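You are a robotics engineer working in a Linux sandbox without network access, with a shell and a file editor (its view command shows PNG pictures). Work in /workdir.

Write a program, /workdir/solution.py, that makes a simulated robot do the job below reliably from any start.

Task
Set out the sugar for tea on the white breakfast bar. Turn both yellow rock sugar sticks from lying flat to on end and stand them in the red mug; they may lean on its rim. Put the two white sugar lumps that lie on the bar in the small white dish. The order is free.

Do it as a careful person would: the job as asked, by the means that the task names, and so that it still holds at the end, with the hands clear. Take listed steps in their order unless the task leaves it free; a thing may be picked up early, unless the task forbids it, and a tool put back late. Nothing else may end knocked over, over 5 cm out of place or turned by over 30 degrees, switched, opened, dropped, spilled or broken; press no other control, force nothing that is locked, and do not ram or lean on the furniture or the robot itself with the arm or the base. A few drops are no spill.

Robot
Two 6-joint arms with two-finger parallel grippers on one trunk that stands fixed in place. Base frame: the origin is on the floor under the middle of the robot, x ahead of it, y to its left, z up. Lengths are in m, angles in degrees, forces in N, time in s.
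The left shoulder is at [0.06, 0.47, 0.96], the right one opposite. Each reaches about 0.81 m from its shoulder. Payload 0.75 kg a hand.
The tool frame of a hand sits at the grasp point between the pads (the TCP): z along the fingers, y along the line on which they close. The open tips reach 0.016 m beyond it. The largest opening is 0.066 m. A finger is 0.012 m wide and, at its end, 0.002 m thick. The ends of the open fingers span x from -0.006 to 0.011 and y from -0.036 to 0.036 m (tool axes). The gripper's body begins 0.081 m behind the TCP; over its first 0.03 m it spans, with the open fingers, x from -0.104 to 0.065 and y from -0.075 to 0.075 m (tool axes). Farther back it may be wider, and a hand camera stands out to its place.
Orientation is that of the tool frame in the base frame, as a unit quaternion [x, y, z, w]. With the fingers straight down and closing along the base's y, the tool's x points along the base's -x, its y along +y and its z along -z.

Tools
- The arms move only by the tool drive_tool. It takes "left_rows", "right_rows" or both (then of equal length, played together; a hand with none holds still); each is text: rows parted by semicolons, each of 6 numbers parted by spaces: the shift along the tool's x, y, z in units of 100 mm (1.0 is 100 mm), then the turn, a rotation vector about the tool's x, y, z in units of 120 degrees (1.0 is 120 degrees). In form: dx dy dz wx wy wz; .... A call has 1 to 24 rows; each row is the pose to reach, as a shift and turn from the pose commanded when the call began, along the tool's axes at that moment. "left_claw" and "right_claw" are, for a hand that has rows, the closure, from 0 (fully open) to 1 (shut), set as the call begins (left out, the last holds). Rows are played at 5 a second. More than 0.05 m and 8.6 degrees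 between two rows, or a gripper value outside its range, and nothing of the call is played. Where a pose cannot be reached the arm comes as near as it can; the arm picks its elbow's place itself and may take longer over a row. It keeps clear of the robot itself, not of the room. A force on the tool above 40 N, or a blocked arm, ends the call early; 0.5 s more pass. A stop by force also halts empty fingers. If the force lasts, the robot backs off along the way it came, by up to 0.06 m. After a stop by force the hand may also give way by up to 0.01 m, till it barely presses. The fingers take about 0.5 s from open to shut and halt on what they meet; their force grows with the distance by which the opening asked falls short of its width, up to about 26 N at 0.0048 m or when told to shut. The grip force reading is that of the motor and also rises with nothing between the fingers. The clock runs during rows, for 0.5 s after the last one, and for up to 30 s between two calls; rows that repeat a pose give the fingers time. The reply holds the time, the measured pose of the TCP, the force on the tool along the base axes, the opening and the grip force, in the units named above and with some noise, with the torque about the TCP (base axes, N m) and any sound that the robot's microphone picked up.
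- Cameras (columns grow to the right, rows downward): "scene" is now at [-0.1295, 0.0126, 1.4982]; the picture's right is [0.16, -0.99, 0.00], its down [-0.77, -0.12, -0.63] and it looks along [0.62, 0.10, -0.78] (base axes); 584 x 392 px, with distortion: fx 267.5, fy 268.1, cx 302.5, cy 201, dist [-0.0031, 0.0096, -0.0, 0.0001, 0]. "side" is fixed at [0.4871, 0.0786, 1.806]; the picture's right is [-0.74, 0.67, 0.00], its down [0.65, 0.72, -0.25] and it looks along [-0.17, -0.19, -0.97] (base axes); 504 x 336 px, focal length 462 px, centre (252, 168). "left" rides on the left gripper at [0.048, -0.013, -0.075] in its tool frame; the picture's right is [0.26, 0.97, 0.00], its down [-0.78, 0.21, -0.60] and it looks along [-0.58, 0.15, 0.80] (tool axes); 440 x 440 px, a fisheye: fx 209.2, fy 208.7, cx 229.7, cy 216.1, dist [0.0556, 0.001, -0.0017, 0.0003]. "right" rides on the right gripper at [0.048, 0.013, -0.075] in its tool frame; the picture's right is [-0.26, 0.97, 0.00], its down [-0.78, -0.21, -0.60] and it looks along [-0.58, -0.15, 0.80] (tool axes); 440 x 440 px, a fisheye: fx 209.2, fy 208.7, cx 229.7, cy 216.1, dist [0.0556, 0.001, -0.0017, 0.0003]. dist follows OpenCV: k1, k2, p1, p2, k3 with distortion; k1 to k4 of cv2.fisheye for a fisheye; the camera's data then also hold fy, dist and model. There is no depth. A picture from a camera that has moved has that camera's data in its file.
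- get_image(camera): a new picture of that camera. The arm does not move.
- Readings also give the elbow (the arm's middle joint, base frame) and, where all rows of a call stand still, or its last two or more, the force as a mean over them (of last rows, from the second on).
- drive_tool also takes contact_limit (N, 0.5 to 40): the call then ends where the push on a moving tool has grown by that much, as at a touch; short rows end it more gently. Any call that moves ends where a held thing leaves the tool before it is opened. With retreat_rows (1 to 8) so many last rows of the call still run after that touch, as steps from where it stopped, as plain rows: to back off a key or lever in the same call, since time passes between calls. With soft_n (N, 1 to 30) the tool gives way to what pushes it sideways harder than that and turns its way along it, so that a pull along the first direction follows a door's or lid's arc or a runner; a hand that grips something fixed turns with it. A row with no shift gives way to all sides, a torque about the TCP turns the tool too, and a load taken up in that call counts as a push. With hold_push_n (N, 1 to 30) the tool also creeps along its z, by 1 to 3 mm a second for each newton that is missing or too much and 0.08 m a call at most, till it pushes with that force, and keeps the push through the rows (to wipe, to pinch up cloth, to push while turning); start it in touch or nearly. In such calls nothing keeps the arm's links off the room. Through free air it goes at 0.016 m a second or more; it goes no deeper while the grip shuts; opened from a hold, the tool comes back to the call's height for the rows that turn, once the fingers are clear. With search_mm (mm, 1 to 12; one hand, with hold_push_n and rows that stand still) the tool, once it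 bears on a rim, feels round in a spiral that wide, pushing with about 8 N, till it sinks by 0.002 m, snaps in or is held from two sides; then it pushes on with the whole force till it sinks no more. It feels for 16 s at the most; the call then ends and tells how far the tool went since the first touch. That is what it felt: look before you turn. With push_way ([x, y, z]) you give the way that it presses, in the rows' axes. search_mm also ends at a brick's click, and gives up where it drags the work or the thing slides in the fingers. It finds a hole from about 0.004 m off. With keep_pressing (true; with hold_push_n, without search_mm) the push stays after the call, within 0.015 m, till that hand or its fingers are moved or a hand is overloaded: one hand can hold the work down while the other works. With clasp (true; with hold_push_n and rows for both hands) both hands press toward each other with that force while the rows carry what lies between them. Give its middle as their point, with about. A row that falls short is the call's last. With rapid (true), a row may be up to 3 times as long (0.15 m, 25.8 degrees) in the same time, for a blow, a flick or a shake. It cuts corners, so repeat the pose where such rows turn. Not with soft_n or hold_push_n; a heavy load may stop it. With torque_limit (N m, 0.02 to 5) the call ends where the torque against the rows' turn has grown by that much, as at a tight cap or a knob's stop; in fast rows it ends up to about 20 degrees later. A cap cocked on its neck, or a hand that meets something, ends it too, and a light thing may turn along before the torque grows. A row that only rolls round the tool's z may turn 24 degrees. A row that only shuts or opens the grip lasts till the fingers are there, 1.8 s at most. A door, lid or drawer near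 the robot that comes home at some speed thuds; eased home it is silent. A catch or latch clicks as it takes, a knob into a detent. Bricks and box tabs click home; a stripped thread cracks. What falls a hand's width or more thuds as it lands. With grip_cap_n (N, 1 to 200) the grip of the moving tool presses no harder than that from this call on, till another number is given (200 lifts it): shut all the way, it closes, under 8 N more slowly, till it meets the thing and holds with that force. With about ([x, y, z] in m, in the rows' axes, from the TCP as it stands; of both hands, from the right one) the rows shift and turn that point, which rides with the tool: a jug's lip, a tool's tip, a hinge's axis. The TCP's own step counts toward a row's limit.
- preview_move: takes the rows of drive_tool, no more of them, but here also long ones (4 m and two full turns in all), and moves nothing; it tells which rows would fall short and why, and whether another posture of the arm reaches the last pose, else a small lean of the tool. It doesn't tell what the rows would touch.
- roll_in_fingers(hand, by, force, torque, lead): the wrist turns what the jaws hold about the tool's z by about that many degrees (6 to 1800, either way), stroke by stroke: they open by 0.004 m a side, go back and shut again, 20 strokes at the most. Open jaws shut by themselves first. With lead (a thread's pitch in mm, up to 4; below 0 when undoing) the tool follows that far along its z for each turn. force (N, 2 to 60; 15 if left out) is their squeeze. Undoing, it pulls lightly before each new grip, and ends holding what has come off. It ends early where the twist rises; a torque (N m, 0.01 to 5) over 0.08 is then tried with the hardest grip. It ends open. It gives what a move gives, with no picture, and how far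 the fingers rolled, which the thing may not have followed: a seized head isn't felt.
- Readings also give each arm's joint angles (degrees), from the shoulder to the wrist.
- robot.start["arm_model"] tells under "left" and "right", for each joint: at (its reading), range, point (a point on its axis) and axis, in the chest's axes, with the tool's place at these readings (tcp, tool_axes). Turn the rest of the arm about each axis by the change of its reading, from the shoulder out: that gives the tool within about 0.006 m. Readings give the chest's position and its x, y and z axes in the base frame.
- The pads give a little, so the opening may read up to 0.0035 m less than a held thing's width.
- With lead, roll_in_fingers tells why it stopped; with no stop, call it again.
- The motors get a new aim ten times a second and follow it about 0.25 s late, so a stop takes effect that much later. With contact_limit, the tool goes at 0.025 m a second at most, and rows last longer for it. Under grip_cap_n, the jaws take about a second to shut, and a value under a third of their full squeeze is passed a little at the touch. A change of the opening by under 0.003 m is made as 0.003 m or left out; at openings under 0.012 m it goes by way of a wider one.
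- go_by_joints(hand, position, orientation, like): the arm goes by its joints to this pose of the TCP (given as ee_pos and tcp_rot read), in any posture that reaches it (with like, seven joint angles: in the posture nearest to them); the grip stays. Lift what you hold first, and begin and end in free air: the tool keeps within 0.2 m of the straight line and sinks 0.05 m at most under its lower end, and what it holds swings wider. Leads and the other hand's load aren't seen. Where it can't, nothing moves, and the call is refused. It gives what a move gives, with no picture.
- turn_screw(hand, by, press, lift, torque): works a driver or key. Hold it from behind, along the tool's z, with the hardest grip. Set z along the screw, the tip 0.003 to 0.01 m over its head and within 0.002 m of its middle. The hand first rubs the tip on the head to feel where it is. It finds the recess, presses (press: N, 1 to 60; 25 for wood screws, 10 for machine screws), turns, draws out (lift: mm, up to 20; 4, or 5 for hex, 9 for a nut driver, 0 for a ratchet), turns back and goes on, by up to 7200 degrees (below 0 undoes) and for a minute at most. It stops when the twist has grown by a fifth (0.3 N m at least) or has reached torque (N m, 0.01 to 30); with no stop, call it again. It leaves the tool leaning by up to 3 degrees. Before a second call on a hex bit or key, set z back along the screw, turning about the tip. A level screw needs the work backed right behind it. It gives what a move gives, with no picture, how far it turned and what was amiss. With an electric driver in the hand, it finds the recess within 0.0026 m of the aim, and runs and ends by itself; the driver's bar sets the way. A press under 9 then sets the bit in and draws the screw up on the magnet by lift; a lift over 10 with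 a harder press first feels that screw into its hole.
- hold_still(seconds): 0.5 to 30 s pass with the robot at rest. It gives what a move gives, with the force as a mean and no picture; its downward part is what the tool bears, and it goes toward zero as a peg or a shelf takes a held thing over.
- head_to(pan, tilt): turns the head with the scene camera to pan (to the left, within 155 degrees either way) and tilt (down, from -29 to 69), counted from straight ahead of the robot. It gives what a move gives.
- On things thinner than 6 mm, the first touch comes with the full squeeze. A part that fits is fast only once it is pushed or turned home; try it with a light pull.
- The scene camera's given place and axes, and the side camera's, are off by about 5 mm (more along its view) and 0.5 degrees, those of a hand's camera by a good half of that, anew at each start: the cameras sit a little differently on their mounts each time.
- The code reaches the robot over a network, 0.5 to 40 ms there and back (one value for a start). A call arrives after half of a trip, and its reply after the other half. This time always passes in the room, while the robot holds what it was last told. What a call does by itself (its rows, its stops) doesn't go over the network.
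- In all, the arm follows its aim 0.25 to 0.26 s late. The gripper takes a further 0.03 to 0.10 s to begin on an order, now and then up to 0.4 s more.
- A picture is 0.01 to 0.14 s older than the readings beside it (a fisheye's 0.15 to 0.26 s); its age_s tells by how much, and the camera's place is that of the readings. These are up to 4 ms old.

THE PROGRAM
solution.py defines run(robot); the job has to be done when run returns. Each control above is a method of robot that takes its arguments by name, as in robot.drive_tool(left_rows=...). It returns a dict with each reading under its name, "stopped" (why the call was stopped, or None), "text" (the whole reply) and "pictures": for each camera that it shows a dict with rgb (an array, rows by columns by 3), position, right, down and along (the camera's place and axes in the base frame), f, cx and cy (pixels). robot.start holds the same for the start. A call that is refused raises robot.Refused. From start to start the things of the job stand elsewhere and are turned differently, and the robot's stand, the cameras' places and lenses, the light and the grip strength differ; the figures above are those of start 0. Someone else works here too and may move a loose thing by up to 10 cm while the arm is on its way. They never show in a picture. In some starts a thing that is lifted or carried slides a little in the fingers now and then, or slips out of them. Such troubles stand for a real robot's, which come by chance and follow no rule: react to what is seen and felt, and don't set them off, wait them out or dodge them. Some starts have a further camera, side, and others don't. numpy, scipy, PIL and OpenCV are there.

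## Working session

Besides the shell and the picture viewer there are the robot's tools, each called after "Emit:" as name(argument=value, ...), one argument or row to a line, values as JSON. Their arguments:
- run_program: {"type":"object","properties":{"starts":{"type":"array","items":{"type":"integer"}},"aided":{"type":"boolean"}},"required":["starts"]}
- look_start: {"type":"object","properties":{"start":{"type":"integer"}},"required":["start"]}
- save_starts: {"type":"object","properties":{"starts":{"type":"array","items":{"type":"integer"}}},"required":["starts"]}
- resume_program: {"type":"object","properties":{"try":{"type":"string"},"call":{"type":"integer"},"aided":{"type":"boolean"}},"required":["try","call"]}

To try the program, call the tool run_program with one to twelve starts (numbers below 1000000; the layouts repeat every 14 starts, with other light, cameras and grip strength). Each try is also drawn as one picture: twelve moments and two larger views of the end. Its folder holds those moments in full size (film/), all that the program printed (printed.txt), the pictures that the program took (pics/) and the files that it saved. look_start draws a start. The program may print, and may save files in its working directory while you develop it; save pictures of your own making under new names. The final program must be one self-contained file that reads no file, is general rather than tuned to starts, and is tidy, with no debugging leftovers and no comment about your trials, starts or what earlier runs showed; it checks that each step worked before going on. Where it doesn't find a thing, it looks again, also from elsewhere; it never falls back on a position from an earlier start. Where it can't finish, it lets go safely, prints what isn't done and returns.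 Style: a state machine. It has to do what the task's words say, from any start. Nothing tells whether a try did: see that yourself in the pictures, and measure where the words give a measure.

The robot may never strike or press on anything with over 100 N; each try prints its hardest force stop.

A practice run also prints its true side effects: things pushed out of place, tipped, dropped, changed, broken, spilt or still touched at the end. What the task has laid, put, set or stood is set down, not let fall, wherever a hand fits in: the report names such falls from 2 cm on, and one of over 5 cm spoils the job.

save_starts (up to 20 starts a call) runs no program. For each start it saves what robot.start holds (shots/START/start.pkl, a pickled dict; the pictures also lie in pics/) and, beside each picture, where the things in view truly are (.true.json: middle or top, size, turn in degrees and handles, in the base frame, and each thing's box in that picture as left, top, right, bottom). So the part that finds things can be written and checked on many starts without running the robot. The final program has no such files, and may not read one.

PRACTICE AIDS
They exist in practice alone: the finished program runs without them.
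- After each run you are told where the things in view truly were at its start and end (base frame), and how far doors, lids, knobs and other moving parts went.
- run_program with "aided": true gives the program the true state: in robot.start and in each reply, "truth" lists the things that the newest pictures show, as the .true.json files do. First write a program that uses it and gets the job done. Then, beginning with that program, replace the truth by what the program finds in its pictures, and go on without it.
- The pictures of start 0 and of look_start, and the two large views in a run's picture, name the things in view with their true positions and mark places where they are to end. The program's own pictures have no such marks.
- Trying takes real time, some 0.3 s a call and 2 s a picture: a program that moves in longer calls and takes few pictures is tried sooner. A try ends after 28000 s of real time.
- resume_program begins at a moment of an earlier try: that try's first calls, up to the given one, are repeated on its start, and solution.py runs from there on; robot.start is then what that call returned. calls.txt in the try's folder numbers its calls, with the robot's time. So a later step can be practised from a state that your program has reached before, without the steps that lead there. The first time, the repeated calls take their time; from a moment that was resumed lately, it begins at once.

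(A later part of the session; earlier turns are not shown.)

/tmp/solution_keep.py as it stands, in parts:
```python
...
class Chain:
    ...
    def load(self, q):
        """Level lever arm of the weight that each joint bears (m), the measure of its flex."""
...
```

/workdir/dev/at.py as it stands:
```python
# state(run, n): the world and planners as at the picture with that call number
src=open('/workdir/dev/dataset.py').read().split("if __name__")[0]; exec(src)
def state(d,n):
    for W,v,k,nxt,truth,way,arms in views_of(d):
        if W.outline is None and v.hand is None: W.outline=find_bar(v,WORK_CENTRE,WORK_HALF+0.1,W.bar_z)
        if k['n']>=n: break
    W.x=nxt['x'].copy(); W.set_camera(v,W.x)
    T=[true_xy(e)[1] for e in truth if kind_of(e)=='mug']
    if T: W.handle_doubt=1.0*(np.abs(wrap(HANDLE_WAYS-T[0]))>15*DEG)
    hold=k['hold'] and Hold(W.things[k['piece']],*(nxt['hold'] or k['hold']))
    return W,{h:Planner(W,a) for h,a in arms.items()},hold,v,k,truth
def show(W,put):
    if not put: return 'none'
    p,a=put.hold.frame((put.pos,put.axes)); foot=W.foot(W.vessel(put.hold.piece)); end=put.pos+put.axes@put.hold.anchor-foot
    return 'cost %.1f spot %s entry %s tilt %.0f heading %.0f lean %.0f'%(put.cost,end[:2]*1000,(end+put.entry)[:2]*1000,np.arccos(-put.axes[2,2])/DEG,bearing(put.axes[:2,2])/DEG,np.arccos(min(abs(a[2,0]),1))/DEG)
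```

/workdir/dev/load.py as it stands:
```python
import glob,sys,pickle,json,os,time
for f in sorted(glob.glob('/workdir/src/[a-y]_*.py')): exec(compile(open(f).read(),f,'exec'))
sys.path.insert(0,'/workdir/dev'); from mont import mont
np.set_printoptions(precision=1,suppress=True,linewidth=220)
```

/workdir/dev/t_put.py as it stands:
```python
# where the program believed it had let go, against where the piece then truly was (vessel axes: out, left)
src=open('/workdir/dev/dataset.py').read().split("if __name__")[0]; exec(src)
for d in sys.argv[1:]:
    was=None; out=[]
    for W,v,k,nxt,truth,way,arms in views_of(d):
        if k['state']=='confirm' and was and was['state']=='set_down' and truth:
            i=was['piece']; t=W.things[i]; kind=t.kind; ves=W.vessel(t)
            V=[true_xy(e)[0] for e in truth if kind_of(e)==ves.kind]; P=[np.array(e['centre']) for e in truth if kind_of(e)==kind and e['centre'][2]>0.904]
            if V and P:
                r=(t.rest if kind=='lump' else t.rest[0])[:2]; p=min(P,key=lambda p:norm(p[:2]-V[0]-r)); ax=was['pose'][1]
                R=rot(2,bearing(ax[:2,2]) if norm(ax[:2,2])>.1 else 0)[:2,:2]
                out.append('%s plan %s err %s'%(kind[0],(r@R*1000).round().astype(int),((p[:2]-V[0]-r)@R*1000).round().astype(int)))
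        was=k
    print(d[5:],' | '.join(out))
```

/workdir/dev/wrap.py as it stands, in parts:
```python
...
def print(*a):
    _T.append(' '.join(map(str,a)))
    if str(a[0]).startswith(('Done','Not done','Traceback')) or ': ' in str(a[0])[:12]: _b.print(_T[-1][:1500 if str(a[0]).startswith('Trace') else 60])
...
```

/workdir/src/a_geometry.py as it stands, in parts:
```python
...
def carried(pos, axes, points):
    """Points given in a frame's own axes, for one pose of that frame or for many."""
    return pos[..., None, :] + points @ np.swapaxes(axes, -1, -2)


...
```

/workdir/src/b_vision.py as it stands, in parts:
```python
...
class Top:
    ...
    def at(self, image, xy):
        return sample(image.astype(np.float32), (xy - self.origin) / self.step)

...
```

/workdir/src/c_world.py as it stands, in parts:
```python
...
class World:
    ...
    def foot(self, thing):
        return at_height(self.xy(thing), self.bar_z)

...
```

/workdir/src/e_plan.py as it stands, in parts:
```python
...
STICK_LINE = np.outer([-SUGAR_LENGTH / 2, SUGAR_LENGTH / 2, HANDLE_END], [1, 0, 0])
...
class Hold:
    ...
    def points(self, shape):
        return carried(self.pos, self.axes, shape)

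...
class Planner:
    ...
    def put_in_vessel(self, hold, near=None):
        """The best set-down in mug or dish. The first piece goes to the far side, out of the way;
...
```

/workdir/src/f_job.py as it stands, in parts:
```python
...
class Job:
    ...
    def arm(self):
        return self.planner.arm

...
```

```bash
cd /workdir; export OMP_NUM_THREADS=1; cat runs/022_start408/trace.txt | cut -c1-200; python3 dev/t_put.py runs/022_start4{07,08,09,11,12,13,14,15,16,17,18}
```

```text
 5 surv h mdllss 2.8 [('mug', [623, -160]), ('dish', [582, 36]), ('lump', [391, 105]), ('lump', [528, -151]), ('stick', [478, -203]), ('stick', [417, -123])]
 plan 2 ('left', 1.2, True) 0.6s
[5 t=9] inspect left 2
 7 insp l -d-?-- 8.0 
 9 insp l --l--s 2.0 
 11 gras l --l--- 1.0 
 16 down c1.0  tilt 10 left [-0.2 -0.2 -0.6] lag [ 0 -1  1] side 1
 21 gras l --H--- 0.0 
 24 carr l -dH--- 1.3 
 27 set_ l -?H--- 0.0 
 33 down c1.0  tilt 40 left [ 0.5  1.1 -1.3] lag [1 1 2] side 1
[36 t=59] confirm left 2
 38 conf l -dH??- 0.8 
   holds [[14, -11]]
 plan 3 ('right', 8.6, True) 6.7s
 plan 4 ('right', 5.2, True) 1.6s
 plan 5 ('right', 1.4, True) 1.1s
[40 t=68] inspect right 3
 42 insp r -dH--- 7.2 
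 44 insp r m-Hls- 5.2 
 46 gras r --Hl?- 1.9 
 53 down c8.9  tilt 30 left [ 0.9 -0.7 -0.4] lag [ 2  1 -1] side 1
 58 gras r --HH?- 0.0 
 61 carr r -dHH-- 1.4 
 65 set_ r --HH-- 0.0 
 68 down c8.1  tilt 60 left [ 0.3  1.  -0.3] lag [0 1 0] side 2
[71 t=141] confirm right 3
 73 conf r -dHH-- 0.5 
   holds [[14, -11], [11, 13]]
 plan 4 ('right', 4.6, True) 0.4s
[76 t=152] inspect right 4
 78 insp r -dHHss 3.3 
 80 gras r --HHs- 0.5 
 87 down c4.3  tilt 0 left [ 0.5 -1.7  0.2] lag [-3  0  3] side 1
   !! call 90 drive_tool STOPPED stopped in row 8 (right hand): the held thing left the tool; the commanded pose is now the measured one | 
grasp: stopped in row 8 (right hand): the held thing left the tool; the commanded pose is now the measured one
[91 t=177] recover right 4
 95 surv h mdHHss 0.9 [('stick', [478, -191])]
 plan 5 ('right', 1.4, True) 1.3s
[95 t=185] inspect right 5
 98 insp r --HHss 2.3 
 100 gras r --HH-s 1.1 
 106 down c1.4  tilt 35 left [ 0.8 -0.3  0.8] lag [0 1 1] side 2
   !! call 109 drive_tool STOPPED stopped in row 6 (right hand): the held thing left the tool; the commanded pose is now the measured one | 
grasp: stopped in row 6 (right hand): the held thing left the tool; the commanded pose is now the measured one
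[110 t=211] recover right 5
[113 t=218] search  5
 115 sear r --HHss 2.4 [('stick', [412, -114])]
 plan 4 ('right', 5.9, True) 0.4s
 plan 5 ('right', 1.6, True) 1.2s
[115 t=223] inspect right 5
 118 insp r --HHss 1.2 
 120 gras r --HH-s 0.0 [('stick', [439, -37])]
[120 t=236] inspect right 5
 122 insp r -dHHss 2.4 
 124 gras r --HH-s 0.6 
 129 down c1.8  tilt 35 left [0.4 0.7 0.1] lag [-1  1  1] side 1
   refit [0.7 0.  4.1] -2
 134 gras r --HH-H 0.0 
   refit [-6.   0.   2.6] -4
 138 carr r mdHH-H 2.0 
   holds []
 141 set_ r --HH-H 0.0 
 151 down c1.6  tilt 49 left [ 0.1 -0.2  0.6] lag [-2 -1 -1 -3 -3  2 -1  6] side 2
[155 t=290] confirm right 5
 157 conf r mdHH-H 0.6 
   holds [[15, -9, 9, -15]]
 plan 4 ('right', 4.4, True) 0.3s
[160 t=299] inspect right 4
 162 insp r -dHHsH 0.8 
 164 gras r --HHsH 0.2 
 170 down c4.3  tilt 5 left [0.4 0.3 0.5] lag [-4  0 -1] side 1
 175 gras r --HHHH 0.0 
   refit [0.2 0.  4.7] -4
 179 carr r m-HHHH 0.3 
   holds [[18, -9, 2, -13]]
   refit [-3.   0.   0.1] 0
 182 set_ r --HHHH 0.0 
set_down: something is in the way
[187 t=344] recover right 4
   refit [2.9 0.  4.7] -4
 191 carr r m-HHHH 0.7 
   holds [[18, -12, 10, -12]]
 194 set_ r --HHHH 0.0 
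set_down: something is in the way
[199 t=367] recover right 4
 203 carr r m-HHHH 0.7 
   holds [[12, -12, 12, -12]]
   refit [-0.2  0.   2.4] -2
 206 set_ r --HHHH 0.0 
set_down: something is in the way
[211 t=388] recover right 4
   refit [-4.5  0.  26.3] -22
 215 carr r m-HHHH 0.5 
   holds [[6, -3, -2, -5]]
   refit [-1.2  0.   2.2] -2
 218 set_ r --HHHH 0.0 
 229 down c6.6  tilt 68 left [-0.3 -0.3 -3. ] lag [-3  0 -3  5  3 -3  4  0] side 2
[233 t=423] confirm right 4
 235 conf r mdHHHH 6.3 
   holds [[-12, 3, -12, 3], [3, -6, 11, -4]]
[238 t=434] review  4
[238 t=434] confirm left 
 240 conf l -dHHHH 1.6 
   holds [[14, 13], [15, -11]]
Done: both sticks stand in the mug and both lumps lie in the dish.
t 444.9
022_start407 l plan [12  1] err [ 8 -2] | s plan [11 12] err [ 0 -5] | l plan [-14   0] err [ 4 -1] | s plan [-12  -2] err [-6 -2]
022_start408 l plan [13  1] err [ 5 -1] | l plan [20  1] err [-2  0] | s plan [ 12 -11] err [-3 -4] | s plan [-15   7] err [ 5 -3]
022_start409 l plan [13  2] err [3 0] | l plan [-12  -1] err [ 3 -1] | s plan [ 8 14] err [ 2 -2] | s plan [ -1 -10] err [ 3 -1]
022_start411 l plan [13  0] err [ 6 -1] | l plan [-13   1] err [6 0] | s plan [ 4 16] err [ 2 -2] | s plan [-9 -7] err [ 2 -1]
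022_start412 l plan [13  0] err [2 1] | l plan [-13   1] err [3 2] | s plan [-6 16] err [3 0] | s plan [-16  -3] err [-4 -3]
022_start413 l plan [13  0] err [6 1] | l plan [-13  -1] err [4 0] | s plan [  8 -14] err [-3 -1] | s plan [-16 -11] err [0 2]
022_start414 l plan [13  0] err [1 1] | l plan [-13   0] err [ 4 -1] | s plan [14 -9] err [ 1 -1] | s plan [-8 14] err [-1 -2]
022_start415 l plan [13  0] err [4 0] | l plan [-13   0] err [6 0] | s plan [  4 -16] err [-3  1] | s plan [-12  10] err [-4 -1]
022_start416 l plan [13  0] err [ 3 -1] | s plan [  8 -13] err [ 0 -2] | l plan [-13   0] err [3 0] | s plan [-15   4] err [ 2 -1]
022_start417 l plan [ 9 -9] err [-2  1] | l plan [-13  -1] err [2 0] | s plan [14 -8] err [-1  1] | s plan [-11   6] err [-3  1]
022_start418 l plan [14 -1] err [4 0] | l plan [-13  -1] err [2 0] | s plan [11 12] err [-2 -3] | s plan [ -4 -13] err [1 0]
```

```bash
cd /workdir; export OMP_NUM_THREADS=1; python3 dev/steps.py runs/022_start408 176 232 | cut -c1-220; python3 dev/pics.py runs/022_start408 157 179 182 191 194 203 206 215 218 229 235
```

```text
176 t326.8 tip [ 556.1 -198.2 1005.3] row [-92.9 -59.9  49.4] F [17.1, 14.4, 2.3] open 2.0 q [ 41.1  30.7  60.4 -36.   74.5  38.2] {}
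177 t329.2 tip [ 593.6 -202.7 1016.8] row [37.  -9.7 -6.3] F [3.2, 3.9, 6.9] open 2.0 q [ 41.3  31.1  64.1 -50.5  65.4  72.3] {}
180 t334.6 tip [ 631.  -146.4 1095.1] row [-17.4  73.9  68.5] F [-9.0, -8.5, 1.4] open 2.0 q [ 47.9  43.7  54.1 -96.9  68.5  96.1] {}
183 t337.6 tip [ 629.9 -146.6 1078.1] row [ -0.3  -0.2 -19.9] F [2.5, 2.1, 5.7] open 2.0 q [ 47.7  44.7  55.7 -97.8  68.8  98.6] {}
184 t339.1 tip [ 630.9 -144.7 1067.8] row [-0.2  3.8 -4.9] F [-17.0, -20.2, -0.6] open 2.0 q [ 47.8  46.3  54.8 -98.   69.5  99. ] {}
185 t340.9 tip [ 631.1 -140.3 1060.8] row [-1.3  6.3 -9.4] F [-17.1, -19.2, 1.4] open 2.0 q [ 48.1  47.5  54.  -98.5  69.8 100. ] {}
186 t342.6 tip [ 628.5 -136.3 1060.1] row [ -0.9   1.  -17.6] F [5.0, 5.6, 10.6] open 2.0 q [  48.5   47.9   54.6 -100.5   70.4  102.3] {}
187 t344.4 tip [ 628.1 -136.4 1058.9] row [ 2.4 -2.7 -9.1] F [-6.3, -1.9, 11.5] open 2.0 q [  48.5   47.5   55.6 -100.7   70.   102.3] {}
188 t346.1 tip [ 631.5 -145.  1073.9] row [ -1.9 -13.6  69.2] F [-0.8, 0.8, -8.2] open 2.0 q [ 47.6  45.1  55.8 -98.1  68.3  98.7] {}
189 t351.5 tip [ 597.7 -204.2 1006.8] row [-85.7 -35.  -61.3] F [-5.8, -4.1, 1.4] open 2.0 q [ 39.6  33.6  59.4 -44.9  67.6  67.5] {}
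192 t356.5 tip [ 619.8 -149.8 1093.1] row [-36.3  72.   61.8] F [-6.8, -5.8, 1.2] open 2.0 q [ 48.2  41.   56.  -91.1  68.4  93.6] {}
195 t359.5 tip [ 619.7 -149.7 1087.9] row [ -0.2  -0.2 -10.3] F [2.5, 3.3, 5.2] open 2.0 q [ 48.3  41.3  57.2 -92.5  68.6  95.9] {}
196 t361.3 tip [ 618.6 -151.3 1073.2] row [ -2.4   0.8 -13.6] F [-0.7, -2.5, 3.9] open 2.0 q [ 48.2  41.5  59.7 -93.6  68.7  98.6] {}
197 t363.1 tip [ 614.1 -150.7 1063.1] row [ -5.4   1.7 -10.6] F [6.5, 6.6, 5.2] open 2.0 q [ 48.6  41.5  62.  -95.   69.4 100.9] {}
198 t364.8 tip [ 612.7 -150.4 1062.7] row [  0.2   1.6 -14.3] F [5.8, 7.2, 12.0] open 2.0 q [ 48.7  41.4  63.1 -96.3  69.6 102.6] {}
199 t366.6 tip [ 612.4 -150.4 1062.5] row [ 1.  -0.1 -8.8] F [-4.5, -4.9, 12.1] open 2.0 q [ 48.7  41.4  63.2 -96.4  69.6 102.8] {}
200 t368.4 tip [ 619.7 -151.3 1081.3] row [ 5.7 -7.4 62.6] F [-8.1, -6.9, -5.4] open 2.0 q [ 48.2  41.5  57.8 -92.2  68.8  96.1] {}
201 t372.8 tip [ 577.8 -204.6 1016. ] row [-85.1 -37.4 -45.4] F [0.8, 2.7, 4.9] open 2.0 q [ 40.1  31.4  59.4 -40.2  71.5  64.5] {}
204 t378.0 tip [ 624.9 -150.8 1089.2] row [-13.3  75.1  67.1] F [-11.6, -10.6, -0.1] open 2.0 q [ 47.8  42.   55.  -91.1  68.2  93.2] {}
207 t380.7 tip [ 624.3 -149.4 1082.1] row [ -4.    1.7 -11.1] F [3.1, 1.6, 5.4] open 2.0 q [ 47.9  42.3  56.2 -92.3  68.3  94.8] {}
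208 t382.5 tip [ 619.8 -148.4 1068.9] row [-6.3 -2.1  4.1] F [7.6, 6.1, -0.8] open 2.0 q [ 48.3  42.3  58.9 -93.3  68.7  97.9] {}
209 t384.2 tip [ 611.6 -148.7 1063.3] row [-9.5 -1.4 -2.3] F [17.6, 18.0, 0.5] open 2.0 q [ 48.9  41.2  62.2 -94.4  69.5 100.6] {}
210 t386.0 tip [ 611. -149. 1063.] row [  2.2   5.1 -36.2] F [5.8, 8.9, 11.7] open 2.0 q [ 48.9  41.3  63.  -96.1  69.9 102.6] {}
211 t387.7 tip [ 608.9 -147.6 1061.7] row [ 0.1  0.5 -9.1] F [4.9, 6.3, 12.1] open 2.0 q [ 49.2  41.3  63.4 -96.4  70.1 103.1] {}
212 t389.5 tip [ 624.  -150.1 1077.8] row [15.2 -3.7 45.2] F [-18.6, -18.7, -2.4] open 2.0 q [ 47.9  42.5  56.6 -92.3  68.5  95.5] {}
213 t394.4 tip [ 578.6 -205.9 1022.2] row [-73.  -46.4 -27.8] F [2.2, 3.3, 5.9] open 2.0 q [ 39.2  31.5  57.  -37.4  73.1  61.6] {}
216 t401.5 tip [ 611.9 -144.5 1095.1] row [-29.3  62.2  71.9] F [-14.5, -12.0, -2.5] open 2.0 q [ 43.4  27.1  66.5 -64.1  47.   69.5] {}
219 t404.2 tip [ 607.7 -145.6 1083.8] row [-11.1  -3.4   9.1] F [18.3, 17.1, 2.7] open 2.0 q [ 43.7  26.8  69.2 -66.4  46.8  72.9] {}
220 t405.7 tip [ 604.2 -143.1 1075.9] row [-3.1  2.4 -9.4] F [17.6, 16.8, 1.1] open 2.0 q [ 44.2  26.7  71.  -68.6  46.4  76. ] {}
221 t407.5 tip [ 598.9 -139.8 1061.5] row [ -5.2   3.4 -11.7] F [16.7, 16.5, -0.4] open 2.0 q [ 44.8  26.6  74.2 -71.7  45.2  80.1] {}
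222 t409.0 tip [ 597.7 -139.  1057.4] row [  2.    3.8 -28.6] F [3.8, 2.7, 4.4] open 2.0 q [ 44.9  26.5  75.4 -73.4  44.7  82.5] {}
223 t411.0 tip [ 597.2 -140.6 1044. ] row [  1.2   0.1 -16.4] F [-0.5, 2.6, 4.8] open 2.0 q [ 44.9  27.   77.1 -75.3  44.4  85.3] {}
224 t412.7 tip [ 597.9 -139.2 1025.9] row [  1.    1.  -13.5] F [-8.3, -8.0, 0.3] open 2.0 q [ 44.8  28.3  78.1 -76.6  43.7  87.5] {}
225 t414.3 tip [ 598.9 -140.3 1021.1] row [ 0.6  0.1 -9.7] F [1.0, 3.0, 5.5] open 2.0 q [ 44.8  28.7  78.8 -78.6  43.7  89.8] {}
226 t416.1 tip [ 600.7 -140.5 1006.3] row [  0.2   0.8 -13.7] F [0.9, 2.7, 5.6] open 2.0 q [ 44.6  29.9  79.7 -81.   43.3  92.8] {}
227 t417.0 tip [ 599.5 -141.6 1002.6] row [-2.3  0.6 -0.7] F [4.3, 2.5, 4.6] open 2.0 q [ 44.6  29.9  80.3 -81.2  43.3  93.3] {}
228 t418.0 tip [ 599.7 -140.9 1003.6] row [1.3 1.6 7.3] F [-2.6, -3.2, 0.4] open 2.0 q [ 44.6  29.9  80.3 -81.6  43.1  93.2] {}
229 t418.9 tip [ 599.1 -140.9 1002.7] row [-0.4  0.1  1.8] F [-8.7, -9.5, -2.7] open 2.0 q [ 44.6  29.8  80.3 -80.9  43.1  93. ] {}
232 t420.9 tip [ 605.9 -139.3 1000.4] row [0. 0. 0.] F [-7.3, -7.9, -1.4] open 17.8 q [ 44.7  29.9  80.2 -81.1  43.3  93.3] {}
```

View /tmp/m.png

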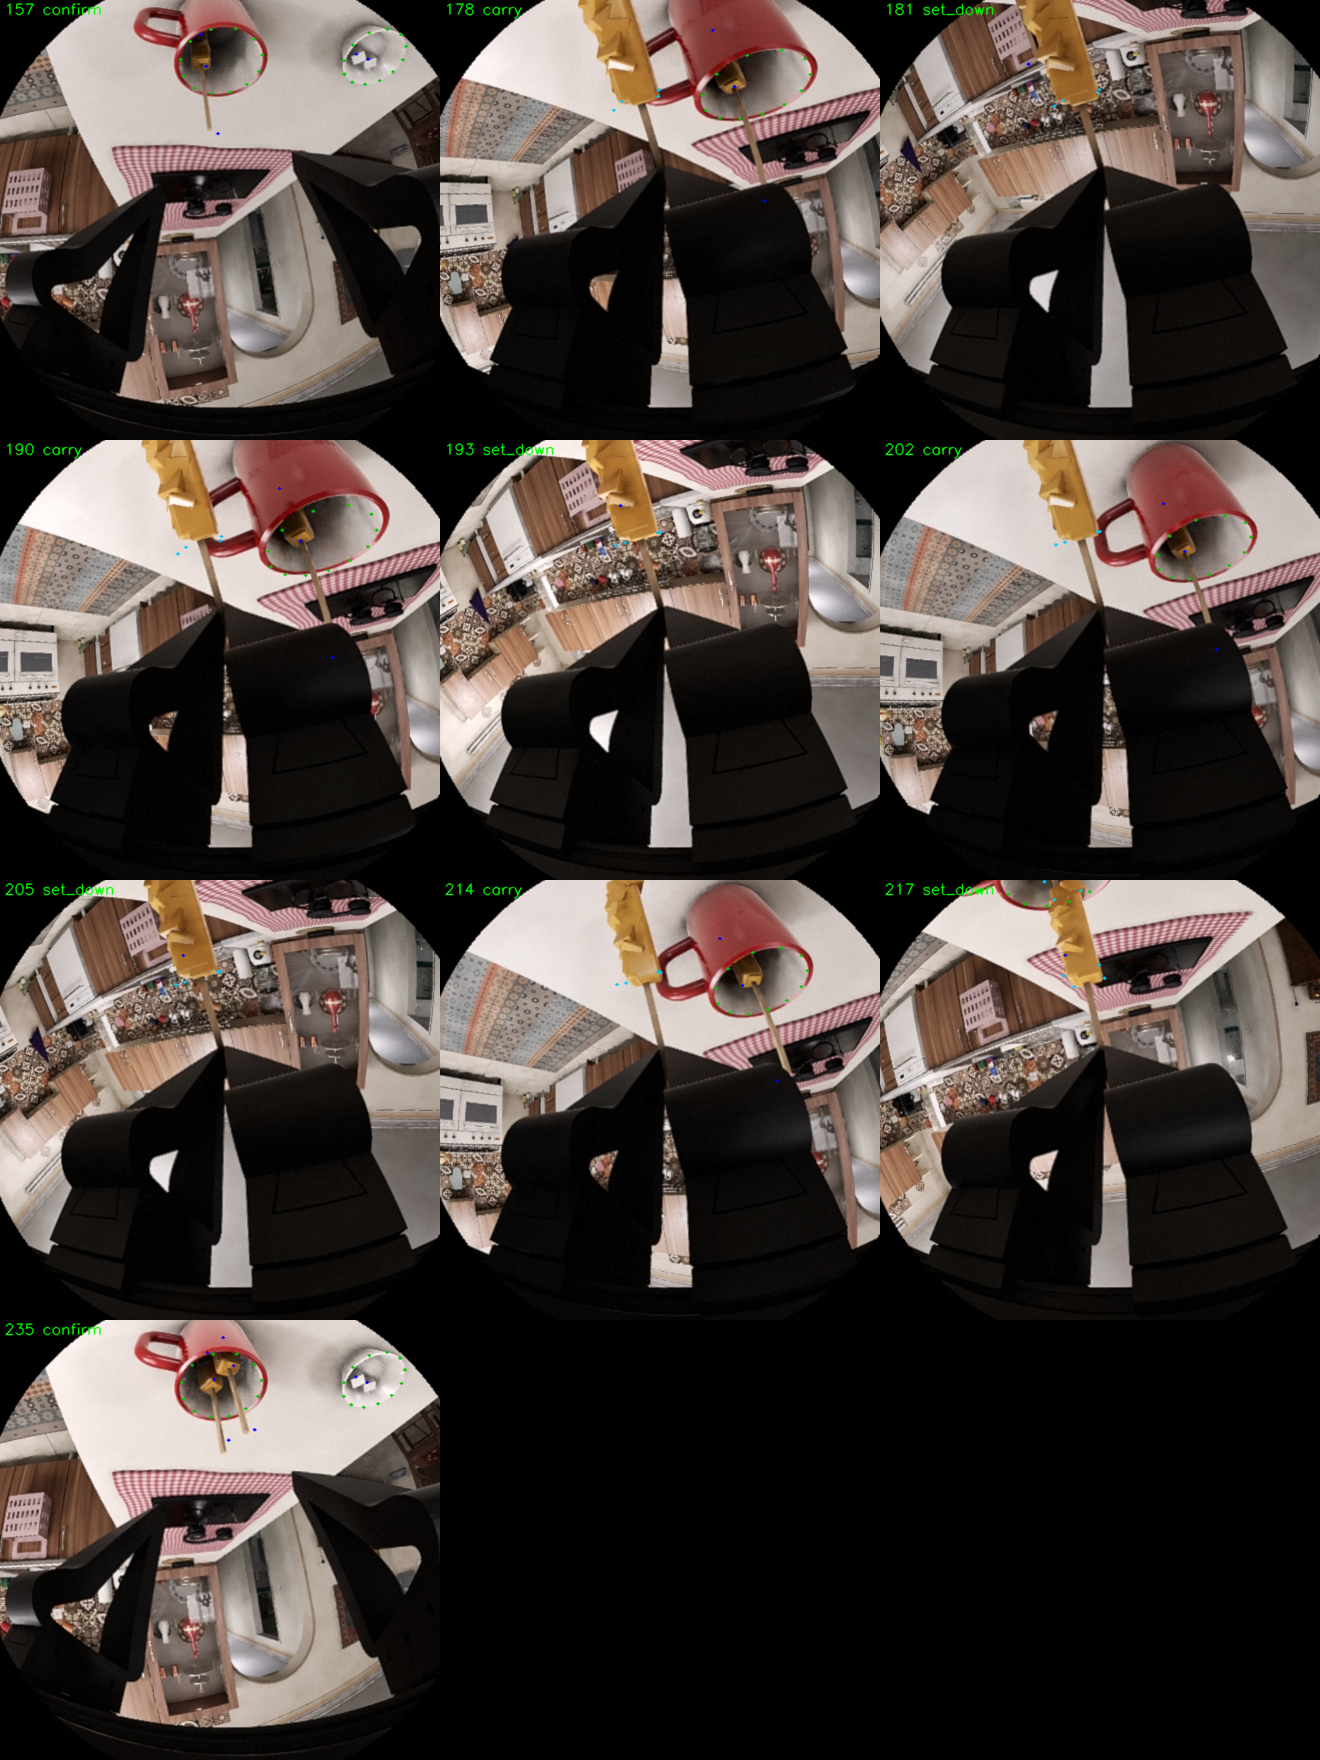

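```bash
cd /workdir; export OMP_NUM_THREADS=1; cat dev/t_rel.py dev/dataset.py | cut -c1-260; python3 - <<'EOF'
import pickle
log=pickle.load(open('/workdir/runs/022_start408/log.pkl','rb')); n=0
for name,k,r in log:
    if name in('note','start'): continue
    n+=1
    if n in (157,178,181,182,193,194,205,206,217,218): print(n,name,k,[ (t['name'],{a:b for a,b in t.items() if a not in('name','box')}) for t in r.get('truth',[]) if 'stick' in t['name']])
EOF
```

```text
# believed against true places, picture by picture
src=open('/workdir/dev/dataset.py').read().split("if __name__")[0]; exec(src)
for d in sys.argv[1:]:
  for W,v,k,nxt,truth,way,arms in views_of(d):
    if not v.hand: continue
    W.x=nxt['x'].copy(); a=ARM_SLOT[v.hand]; s='%3d %s %s q %s off %s %s bar %.1f'%(k['n'],k['state'][:5],v.hand[0],(v.posture/DEG).round().astype(int),W.x[a:a+6]/DEG,W.x[a+6:a+9]*1000,W.bar_z*1000-895)
    for t in (W.mug,W.dish):
        T=[true_xy(e)[0] for e in truth if kind_of(e)==t.kind]
        if T: s+=' %s %s'%(t.kind,(T[0]-W.xy(t))*1000)
    if k['hold']:
        pos,ax=W.tool(v.hand,v.posture,W.x); kind='lump' if k['piece']<4 else 'stick'; hp,ha,w=nxt['hold'] or k['hold']; mid=pos+ax@(hp+ha[:,0]*(0.0385 if kind=='stick' else 0))
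        c=[np.array(e['centre']) for e in truth if kind_of(e)==kind]
        if c: e=min(c,key=lambda p:norm(p-mid))-mid; s+=' LOAD %s tool %s'%(e*1000,e@ax*1000)
    print(s)
exec(open('/workdir/dev/load.py').read())
def kind_of(e):
    n=e['name']
    return 'stick' if 'stick' in n else 'lump' if 'lump' in n else 'dish' if 'dish' in n else 'mug' if n=='mug' and 'top' in e else None
def true_xy(e):
    p=np.array(e.get('centre',e.get('top')),float)
    if kind_of(e)=='stick': return p[:2]+unit(np.radians(e['yaw']+90))*0.0385, np.radians(e['yaw']-90)
    return p[:2],np.radians(e['yaw'])
def views_of(d):
    log=pickle.load(open(d+'/log.pkl','rb')); start=log[0][2]
    W=World({h:Chain(start['arm_model'][h],start['chest position']) for h in HANDS})
    class R: pass
    R.start=start
    arms={h:Arm(R,W,h) for h in HANDS}; way={h:np.zeros(6) for h in HANDS}
    notes=[i for i,e in enumerate(log) if e[0]=='note']
    for i in notes:
        o=log[i][1]['x']
        if len(o)==63:
            def conv(h,own):
                c=W.models[h]; q=log[i][1].get('q')
                return np.r_[own[:6]+own[10:16],np.zeros(5)]
            log[i][1]['x']=np.r_[conv('left',o[:16]),conv('right',o[19:35]),o[16:19]@arms['left'].mount[1],0,0,0,o[35:38]@arms['right'].mount[1],0,0,0,o[38:]]
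    for i,(name,k,r) in enumerate(log):
        if name=='note':
            cam=log[i-1][1]['camera']; pic=log[i-1][2]['pictures'][cam]
            later=[j for j in notes if j>i]
            a=arms.get(cam)
            v=View(pic,cam,a.read,a.read_pose,a.opening) if a else View(pic)
            for t,(pl,rest) in zip(W.things,k['things']): t.place,t.rest=pl,rest
            W.x=k['x'].copy(); W.set_camera(v,W.x); k['T']=log[i-1][2].get('truth')
            yield W,v,k,(log[later[0]][1] if later else k),log[i-1][2].get('truth'),(way[cam].copy() if a else None),arms
        elif name not in('start','get_image'):
            for h,a in arms.items():
                old=a.read; a.take(r); way[h]=np.where(np.abs(a.read-old)>0.5*DEG,np.sign(a.read-old),way[h])
if __name__=='__main__':
  out=[]
  for d in sys.argv[2:]:
    for W,v,k,nxt,truth,way,arms in views_of(d):
        if v.hand is None: continue
        W.x=nxt['x'].copy(); W.set_camera(v,W.x)
        if k['hold']:
            kind='lump' if k['piece']<4 else 'stick'
            v.held=v.silhouette(carried(*k['pose'],carried(*k['hold'][:2],SUGAR_BOX[kind]*[1.1,1.3,1.3])),2)
        S=[]
        for e in truth:
            kind=kind_of(e)
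            if not kind or (kind in('stick','lump') and (e['centre'][2]>0.9035)): continue
            xy,yaw=true_xy(e)
            if kind in('stick','lump') and k['hold'] and norm(xy-(k['pose'][0]+k['pose'][1]@k['hold'][0])[:2])<0.02: continue
            if not v.resolves(at_height(xy,W.bar_z+LEVELS[kind])): continue
            f=[s for s in W.detect(v,kind,xy,0.02) if norm(s.xy-xy)<0.018]
            if f: S.append((kind,xy,yaw,f[0]))
        cam=locate_camera(v,*v.mount,v.opening) if v.opening>0.064 else None
        out.append(dict(run=d,n=k['n'],hand=v.hand,q=v.posture,way=way,mount=v.mount,cam=cam,chain=W.models[v.hand].__dict__,S=[(a,b,c,s.__dict__) for a,b,c,s in S],held=k['hold'] is not None))
    print(d,len(out),sum(len(o['S']) for o in out),flush=True)
  pickle.dump(out,open(sys.argv[1],'wb'))
157 get_image {'camera': 'right'} [('rock sugar stick', {'centre': [0.485, -0.152, 0.903], 'size': [0.016, 0.138, 0.016], 'yaw': 171.0, 'tilt': 0, 'foot_top_z': [0.895, 0.911]}), ('rock sugar stick', {'centre': [0.635, -0.158, 0.97], 'size': [0.016, 0.138, 0.016], 'yaw': 104.0, 'tilt': 90, 'foot_top_z': [0.901, 1.039]})]
178 get_image {'camera': 'right'} [('rock sugar stick', {'centre': [0.574, -0.193, 0.997], 'size': [0.016, 0.138, 0.016], 'yaw': 70.0, 'tilt': 54, 'foot_top_z': [0.937, 1.058]}), ('rock sugar stick', {'centre': [0.635, -0.158, 0.97], 'size': [0.016, 0.138, 0.016], 'yaw': 104.0, 'tilt': 90, 'foot_top_z': [0.901, 1.039]})]
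181 get_image {'camera': 'right'} [('rock sugar stick', {'centre': [0.63, -0.144, 1.068], 'size': [0.016, 0.138, 0.016], 'yaw': 70.0, 'tilt': 94, 'foot_top_z': [0.998, 1.137]}), ('rock sugar stick', {'centre': [0.635, -0.158, 0.97], 'size': [0.016, 0.138, 0.016], 'yaw': 104.0, 'tilt': 90, 'foot_top_z': [0.901, 1.039]})]
182 get_image {'camera': 'scene'} [('rock sugar stick', {'centre': [0.63, -0.144, 1.068], 'size': [0.016, 0.138, 0.016], 'yaw': 70.0, 'tilt': 94, 'foot_top_z': [0.998, 1.137]}), ('rock sugar stick', {'centre': [0.635, -0.158, 0.97], 'size': [0.016, 0.138, 0.016], 'yaw': 104.0, 'tilt': 90, 'foot_top_z': [0.901, 1.039]})]
193 get_image {'camera': 'right'} [('rock sugar stick', {'centre': [0.621, -0.147, 1.063], 'size': [0.016, 0.138, 0.016], 'yaw': 70.0, 'tilt': 93, 'foot_top_z': [0.994, 1.132]}), ('rock sugar stick', {'centre': [0.636, -0.159, 0.97], 'size': [0.016, 0.138, 0.016], 'yaw': 103.0, 'tilt': 90, 'foot_top_z': [0.901, 1.039]})]
194 get_image {'camera': 'scene'} [('rock sugar stick', {'centre': [0.621, -0.147, 1.063], 'size': [0.016, 0.138, 0.016], 'yaw': 70.0, 'tilt': 93, 'foot_top_z': [0.994, 1.132]}), ('rock sugar stick', {'centre': [0.636, -0.159, 0.97], 'size': [0.016, 0.138, 0.016], 'yaw': 103.0, 'tilt': 90, 'foot_top_z': [0.901, 1.039]})]
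205 get_image {'camera': 'right'} [('rock sugar stick', {'centre': [0.627, -0.149, 1.058], 'size': [0.016, 0.138, 0.016], 'yaw': 70.0, 'tilt': 94, 'foot_top_z': [0.988, 1.127]}), ('rock sugar stick', {'centre': [0.64, -0.157, 0.97], 'size': [0.016, 0.138, 0.016], 'yaw': 99.0, 'tilt': 87, 'foot_top_z': [0.901, 1.04]})]
206 get_image {'camera': 'scene'} [('rock sugar stick', {'centre': [0.627, -0.149, 1.058], 'size': [0.016, 0.138, 0.016], 'yaw': 70.0, 'tilt': 94, 'foot_top_z': [0.988, 1.127]}), ('rock sugar stick', {'centre': [0.64, -0.157, 0.97], 'size': [0.016, 0.138, 0.016], 'yaw': 99.0, 'tilt': 87, 'foot_top_z': [0.901, 1.04]})]
217 get_image {'camera': 'right'} [('rock sugar stick', {'centre': [0.615, -0.143, 1.065], 'size': [0.016, 0.138, 0.016], 'yaw': 88.0, 'tilt': 96, 'foot_top_z': [0.996, 1.134]}), ('rock sugar stick', {'centre': [0.634, -0.15, 0.97], 'size': [0.016, 0.138, 0.016], 'yaw': 64.0, 'tilt': 90, 'foot_top_z': [0.901, 1.039]})]
218 get_image {'camera': 'scene'} [('rock sugar stick', {'centre': [0.615, -0.143, 1.065], 'size': [0.016, 0.138, 0.016], 'yaw': 88.0, 'tilt': 96, 'foot_top_z': [0.996, 1.134]}), ('rock sugar stick', {'centre': [0.634, -0.15, 0.97], 'size': [0.016, 0.138, 0.016], 'yaw': 64.0, 'tilt': 90, 'foot_top_z': [0.901, 1.039]})]
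```

```bash
cd /workdir; export OMP_NUM_THREADS=1; python3 dev/t_rel.py runs/022_start408 | tail -16 | cut -c1-250; cat > /tmp/q.py <<'EOF'
exec(open('/workdir/dev/at.py').read())
for n in (178,181,193,205):
    W,P,hold,v,k,truth=state('runs/022_start408',n)
    pl=P['right']; foot=W.foot(W.mug)
    print(n,'mug',foot[:2]*1000,'end',(carried(*pl.arm.pose,hold.points(STICK_LINE))-foot)*1000, 'rest',W.things[5].rest*1000)
    print('   ',show(W,pl.put_in_vessel(hold,pl.arm.posture)))
EOF
python3 /tmp/q.py
```

```text
162 inspe r q [ 44  29  53   0  95 -39] off [-0.2  0.4 -0.3  1.8 -0.7  2.1] [-2.8 -7.  -0.5] bar -0.0 mug [1.4 2.3] dish [4.  2.5]
164 grasp r q [ 37  36  56   1  85 -48] off [-0.2  0.4 -0.3  1.9 -0.7  2.1] [-2.7 -7.1 -0.9] bar 0.0 mug [1.4 2.3] dish [4.  2.5]
171 grasp r q [ 39  42  54   0  81 -46] off [-0.2  0.4 -0.3  1.9 -0.7  2.1] [-2.7 -7.1 -0.9] bar 0.0 mug [1.4 2.3] dish [4.  2.5]
174 grasp r q [ 39  42  46   0  89 -45] off [-0.2  0.4 -0.3  1.9 -0.7  2.1] [-2.7 -7.1 -0.9] bar 0.0 mug [1.4 2.3] dish [4.  2.5] LOAD [ 0.7  1.3 -0.7] tool [-1.3 -0.6  0.8]
178 carry r q [ 41  31  64 -50  65  72] off [-0.2  0.4 -0.3  1.9 -0.7  2.1] [-2.6 -7.3 -1. ] bar 0.0 mug [1.5 2.3] dish [4.1 2.4] LOAD [ 4.5  0.9 -2.9] tool [-0.3  2.3  4.9]
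181 set_d r q [ 48  44  54 -97  69  96] off [-0.1  0.4 -0.4  1.8 -0.6  2.2] [-4.4 -7.1 -1.2] bar 0.0 mug [-2.4  3.7] dish [6.2 1.8] LOAD [ 7.2 -0.6  1.7] tool [-1.6  1.9  7. ]
190 carry r q [ 40  34  59 -45  68  68] off [-0.1  0.4 -0.4  1.8 -0.7  2.2] [-4.4 -7.3 -1.2] bar 0.0 mug [-2.3  3.7] dish [6.3 1.8] LOAD [ 3.2  1.2 -5.5] tool [2.1 2.2 5.7]
193 set_d r q [ 48  41  56 -91  68  94] off [-0.1  0.5 -0.4  1.3 -0.7  2.1] [-4.5 -7.3 -1.5] bar 0.0 mug [2.1 2.2] dish [6.6 1.2] LOAD [ 7.2  0.2 -2.1] tool [1.7 2.6 6.8]
202 carry r q [ 40  31  59 -40  72  64] off [-0.1  0.5 -0.3  1.3 -0.7  2.1] [-4.5 -7.4 -1.6] bar 0.0 mug [2.1 2.2] dish [6.6 1.3] LOAD [ 2.9  2.2 -3.9] tool [1.1 3.1 4.2]
205 set_d r q [ 48  42  55 -91  68  93] off [-0.   0.5 -0.3  1.2 -0.8  2.3] [-4.7 -7.5 -2.1] bar -0.0 mug [1.7 2.1] dish [6.7 1.2] LOAD [ 8.2 -1.  -1.7] tool [1.1 1.8 8.2]
214 carry r q [ 39  32  57 -37  73  62] off [-0.   0.5 -0.3  1.2 -0.8  2.3] [-4.7 -7.5 -2.1] bar -0.0 mug [1.7 2.2] dish [6.8 1.3] LOAD [ 9.9 -0.4 -8.1] tool [-2.1  3.  12.3]
217 set_d r q [ 43  27  67 -64  47  70] off [ 0.   0.5 -0.3  1.1 -0.9  2.3] [-5.  -7.6 -2.2] bar -0.0 mug [1.3 2. ] dish [6.7 1.3] LOAD [ 6.5  1.4 -0.4] tool [-2.1  1.3  6.2]
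230 set_d r q [ 45  30  80 -81  43  93] off [-0.3  0.6 -0.4  1.1 -1.5  2.2] [-0.3 -5.7 -2.4] bar -0.0 mug [-5.   1.3] dish [7.1 1.3] LOAD [-0.2 -1.1  2. ] tool [-1.7 -1.1 -1. ]
231 set_d r q [ 45  30  80 -81  43  93] off [-0.3  0.6 -0.4  1.1 -1.5  2.2] [-0.3 -5.7 -2.4] bar -0.0 mug [-5.   1.3] dish [7.1 1.3] LOAD [-0.2 -1.1  2. ] tool [-1.7 -1.1 -1. ]
235 confi r q [30 32 44 -2 65 -3] off [ 0.5  0.3 -0.7  2.   0.1  0.9] [  5.7 -11.3  -2.6] bar 0.1 mug [-3.9  0.7] dish [6.6 1.8]
240 confi l q [38 30 53  0 59 -5] off [ 0.2  0.1 -0.1  1.8 -1.   2.7] [-4.4  7.2  1.8] bar 0.0 mug [-0.9  1.6] dish [6.7 1.8]
178 mug [ 620.5 -148.3] end [[-97.  -28.7  56.4]
 [-56.3 -43.6  99.3]
 [ -4.9 -62.5 153.4]] rest [[ 15.   -9.    6. ]
 [ 12.4 -11.6  66.9]
 [  9.  -15.  143.7]]
    cost 2.1 spot [-13.9   7.9] entry [-0.  0.] tilt 95 heading -20 lean 0
181 mug [ 624.4 -149.7] end [[ -1.8   6.3 102.3]
 [ -1.6   6.3 163.3]
 [ -1.4   6.3 240.3]] rest [[ 18.   -9.    6. ]
 [ 10.8 -10.9  66.5]
 [  1.8 -13.4 143. ]]
    cost 1.6 spot [-6.  10.4] entry [-3.   5.2] tilt 91 heading -20 lean 0
193 mug [ 619.9 -148.2] end [[ -6.8   1.4 101.1]
 [ -6.2   1.1 162.1]
 [ -5.3   0.6 239.1]] rest [[ 18.  -12.    6. ]
 [ 14.3 -12.   66.9]
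 [  9.6 -12.  143.7]]
    cost 1.2 spot [-6.  10.4] entry [-0.  0.] tilt 87 heading -20 lean 0
205 mug [ 620.3 -148.1] end [[ -2.4   0.2  95.7]
 [ -1.6   0.2 156.7]
 [ -0.7   0.1 233.7]] rest [[ 12. -12.   6.]
 [ 12. -12.  67.]
 [ 12. -12. 144.]]
    cost 0.9 spot [-6.  10.4] entry [0. 0.] tilt 87 heading -20 lean 0
```

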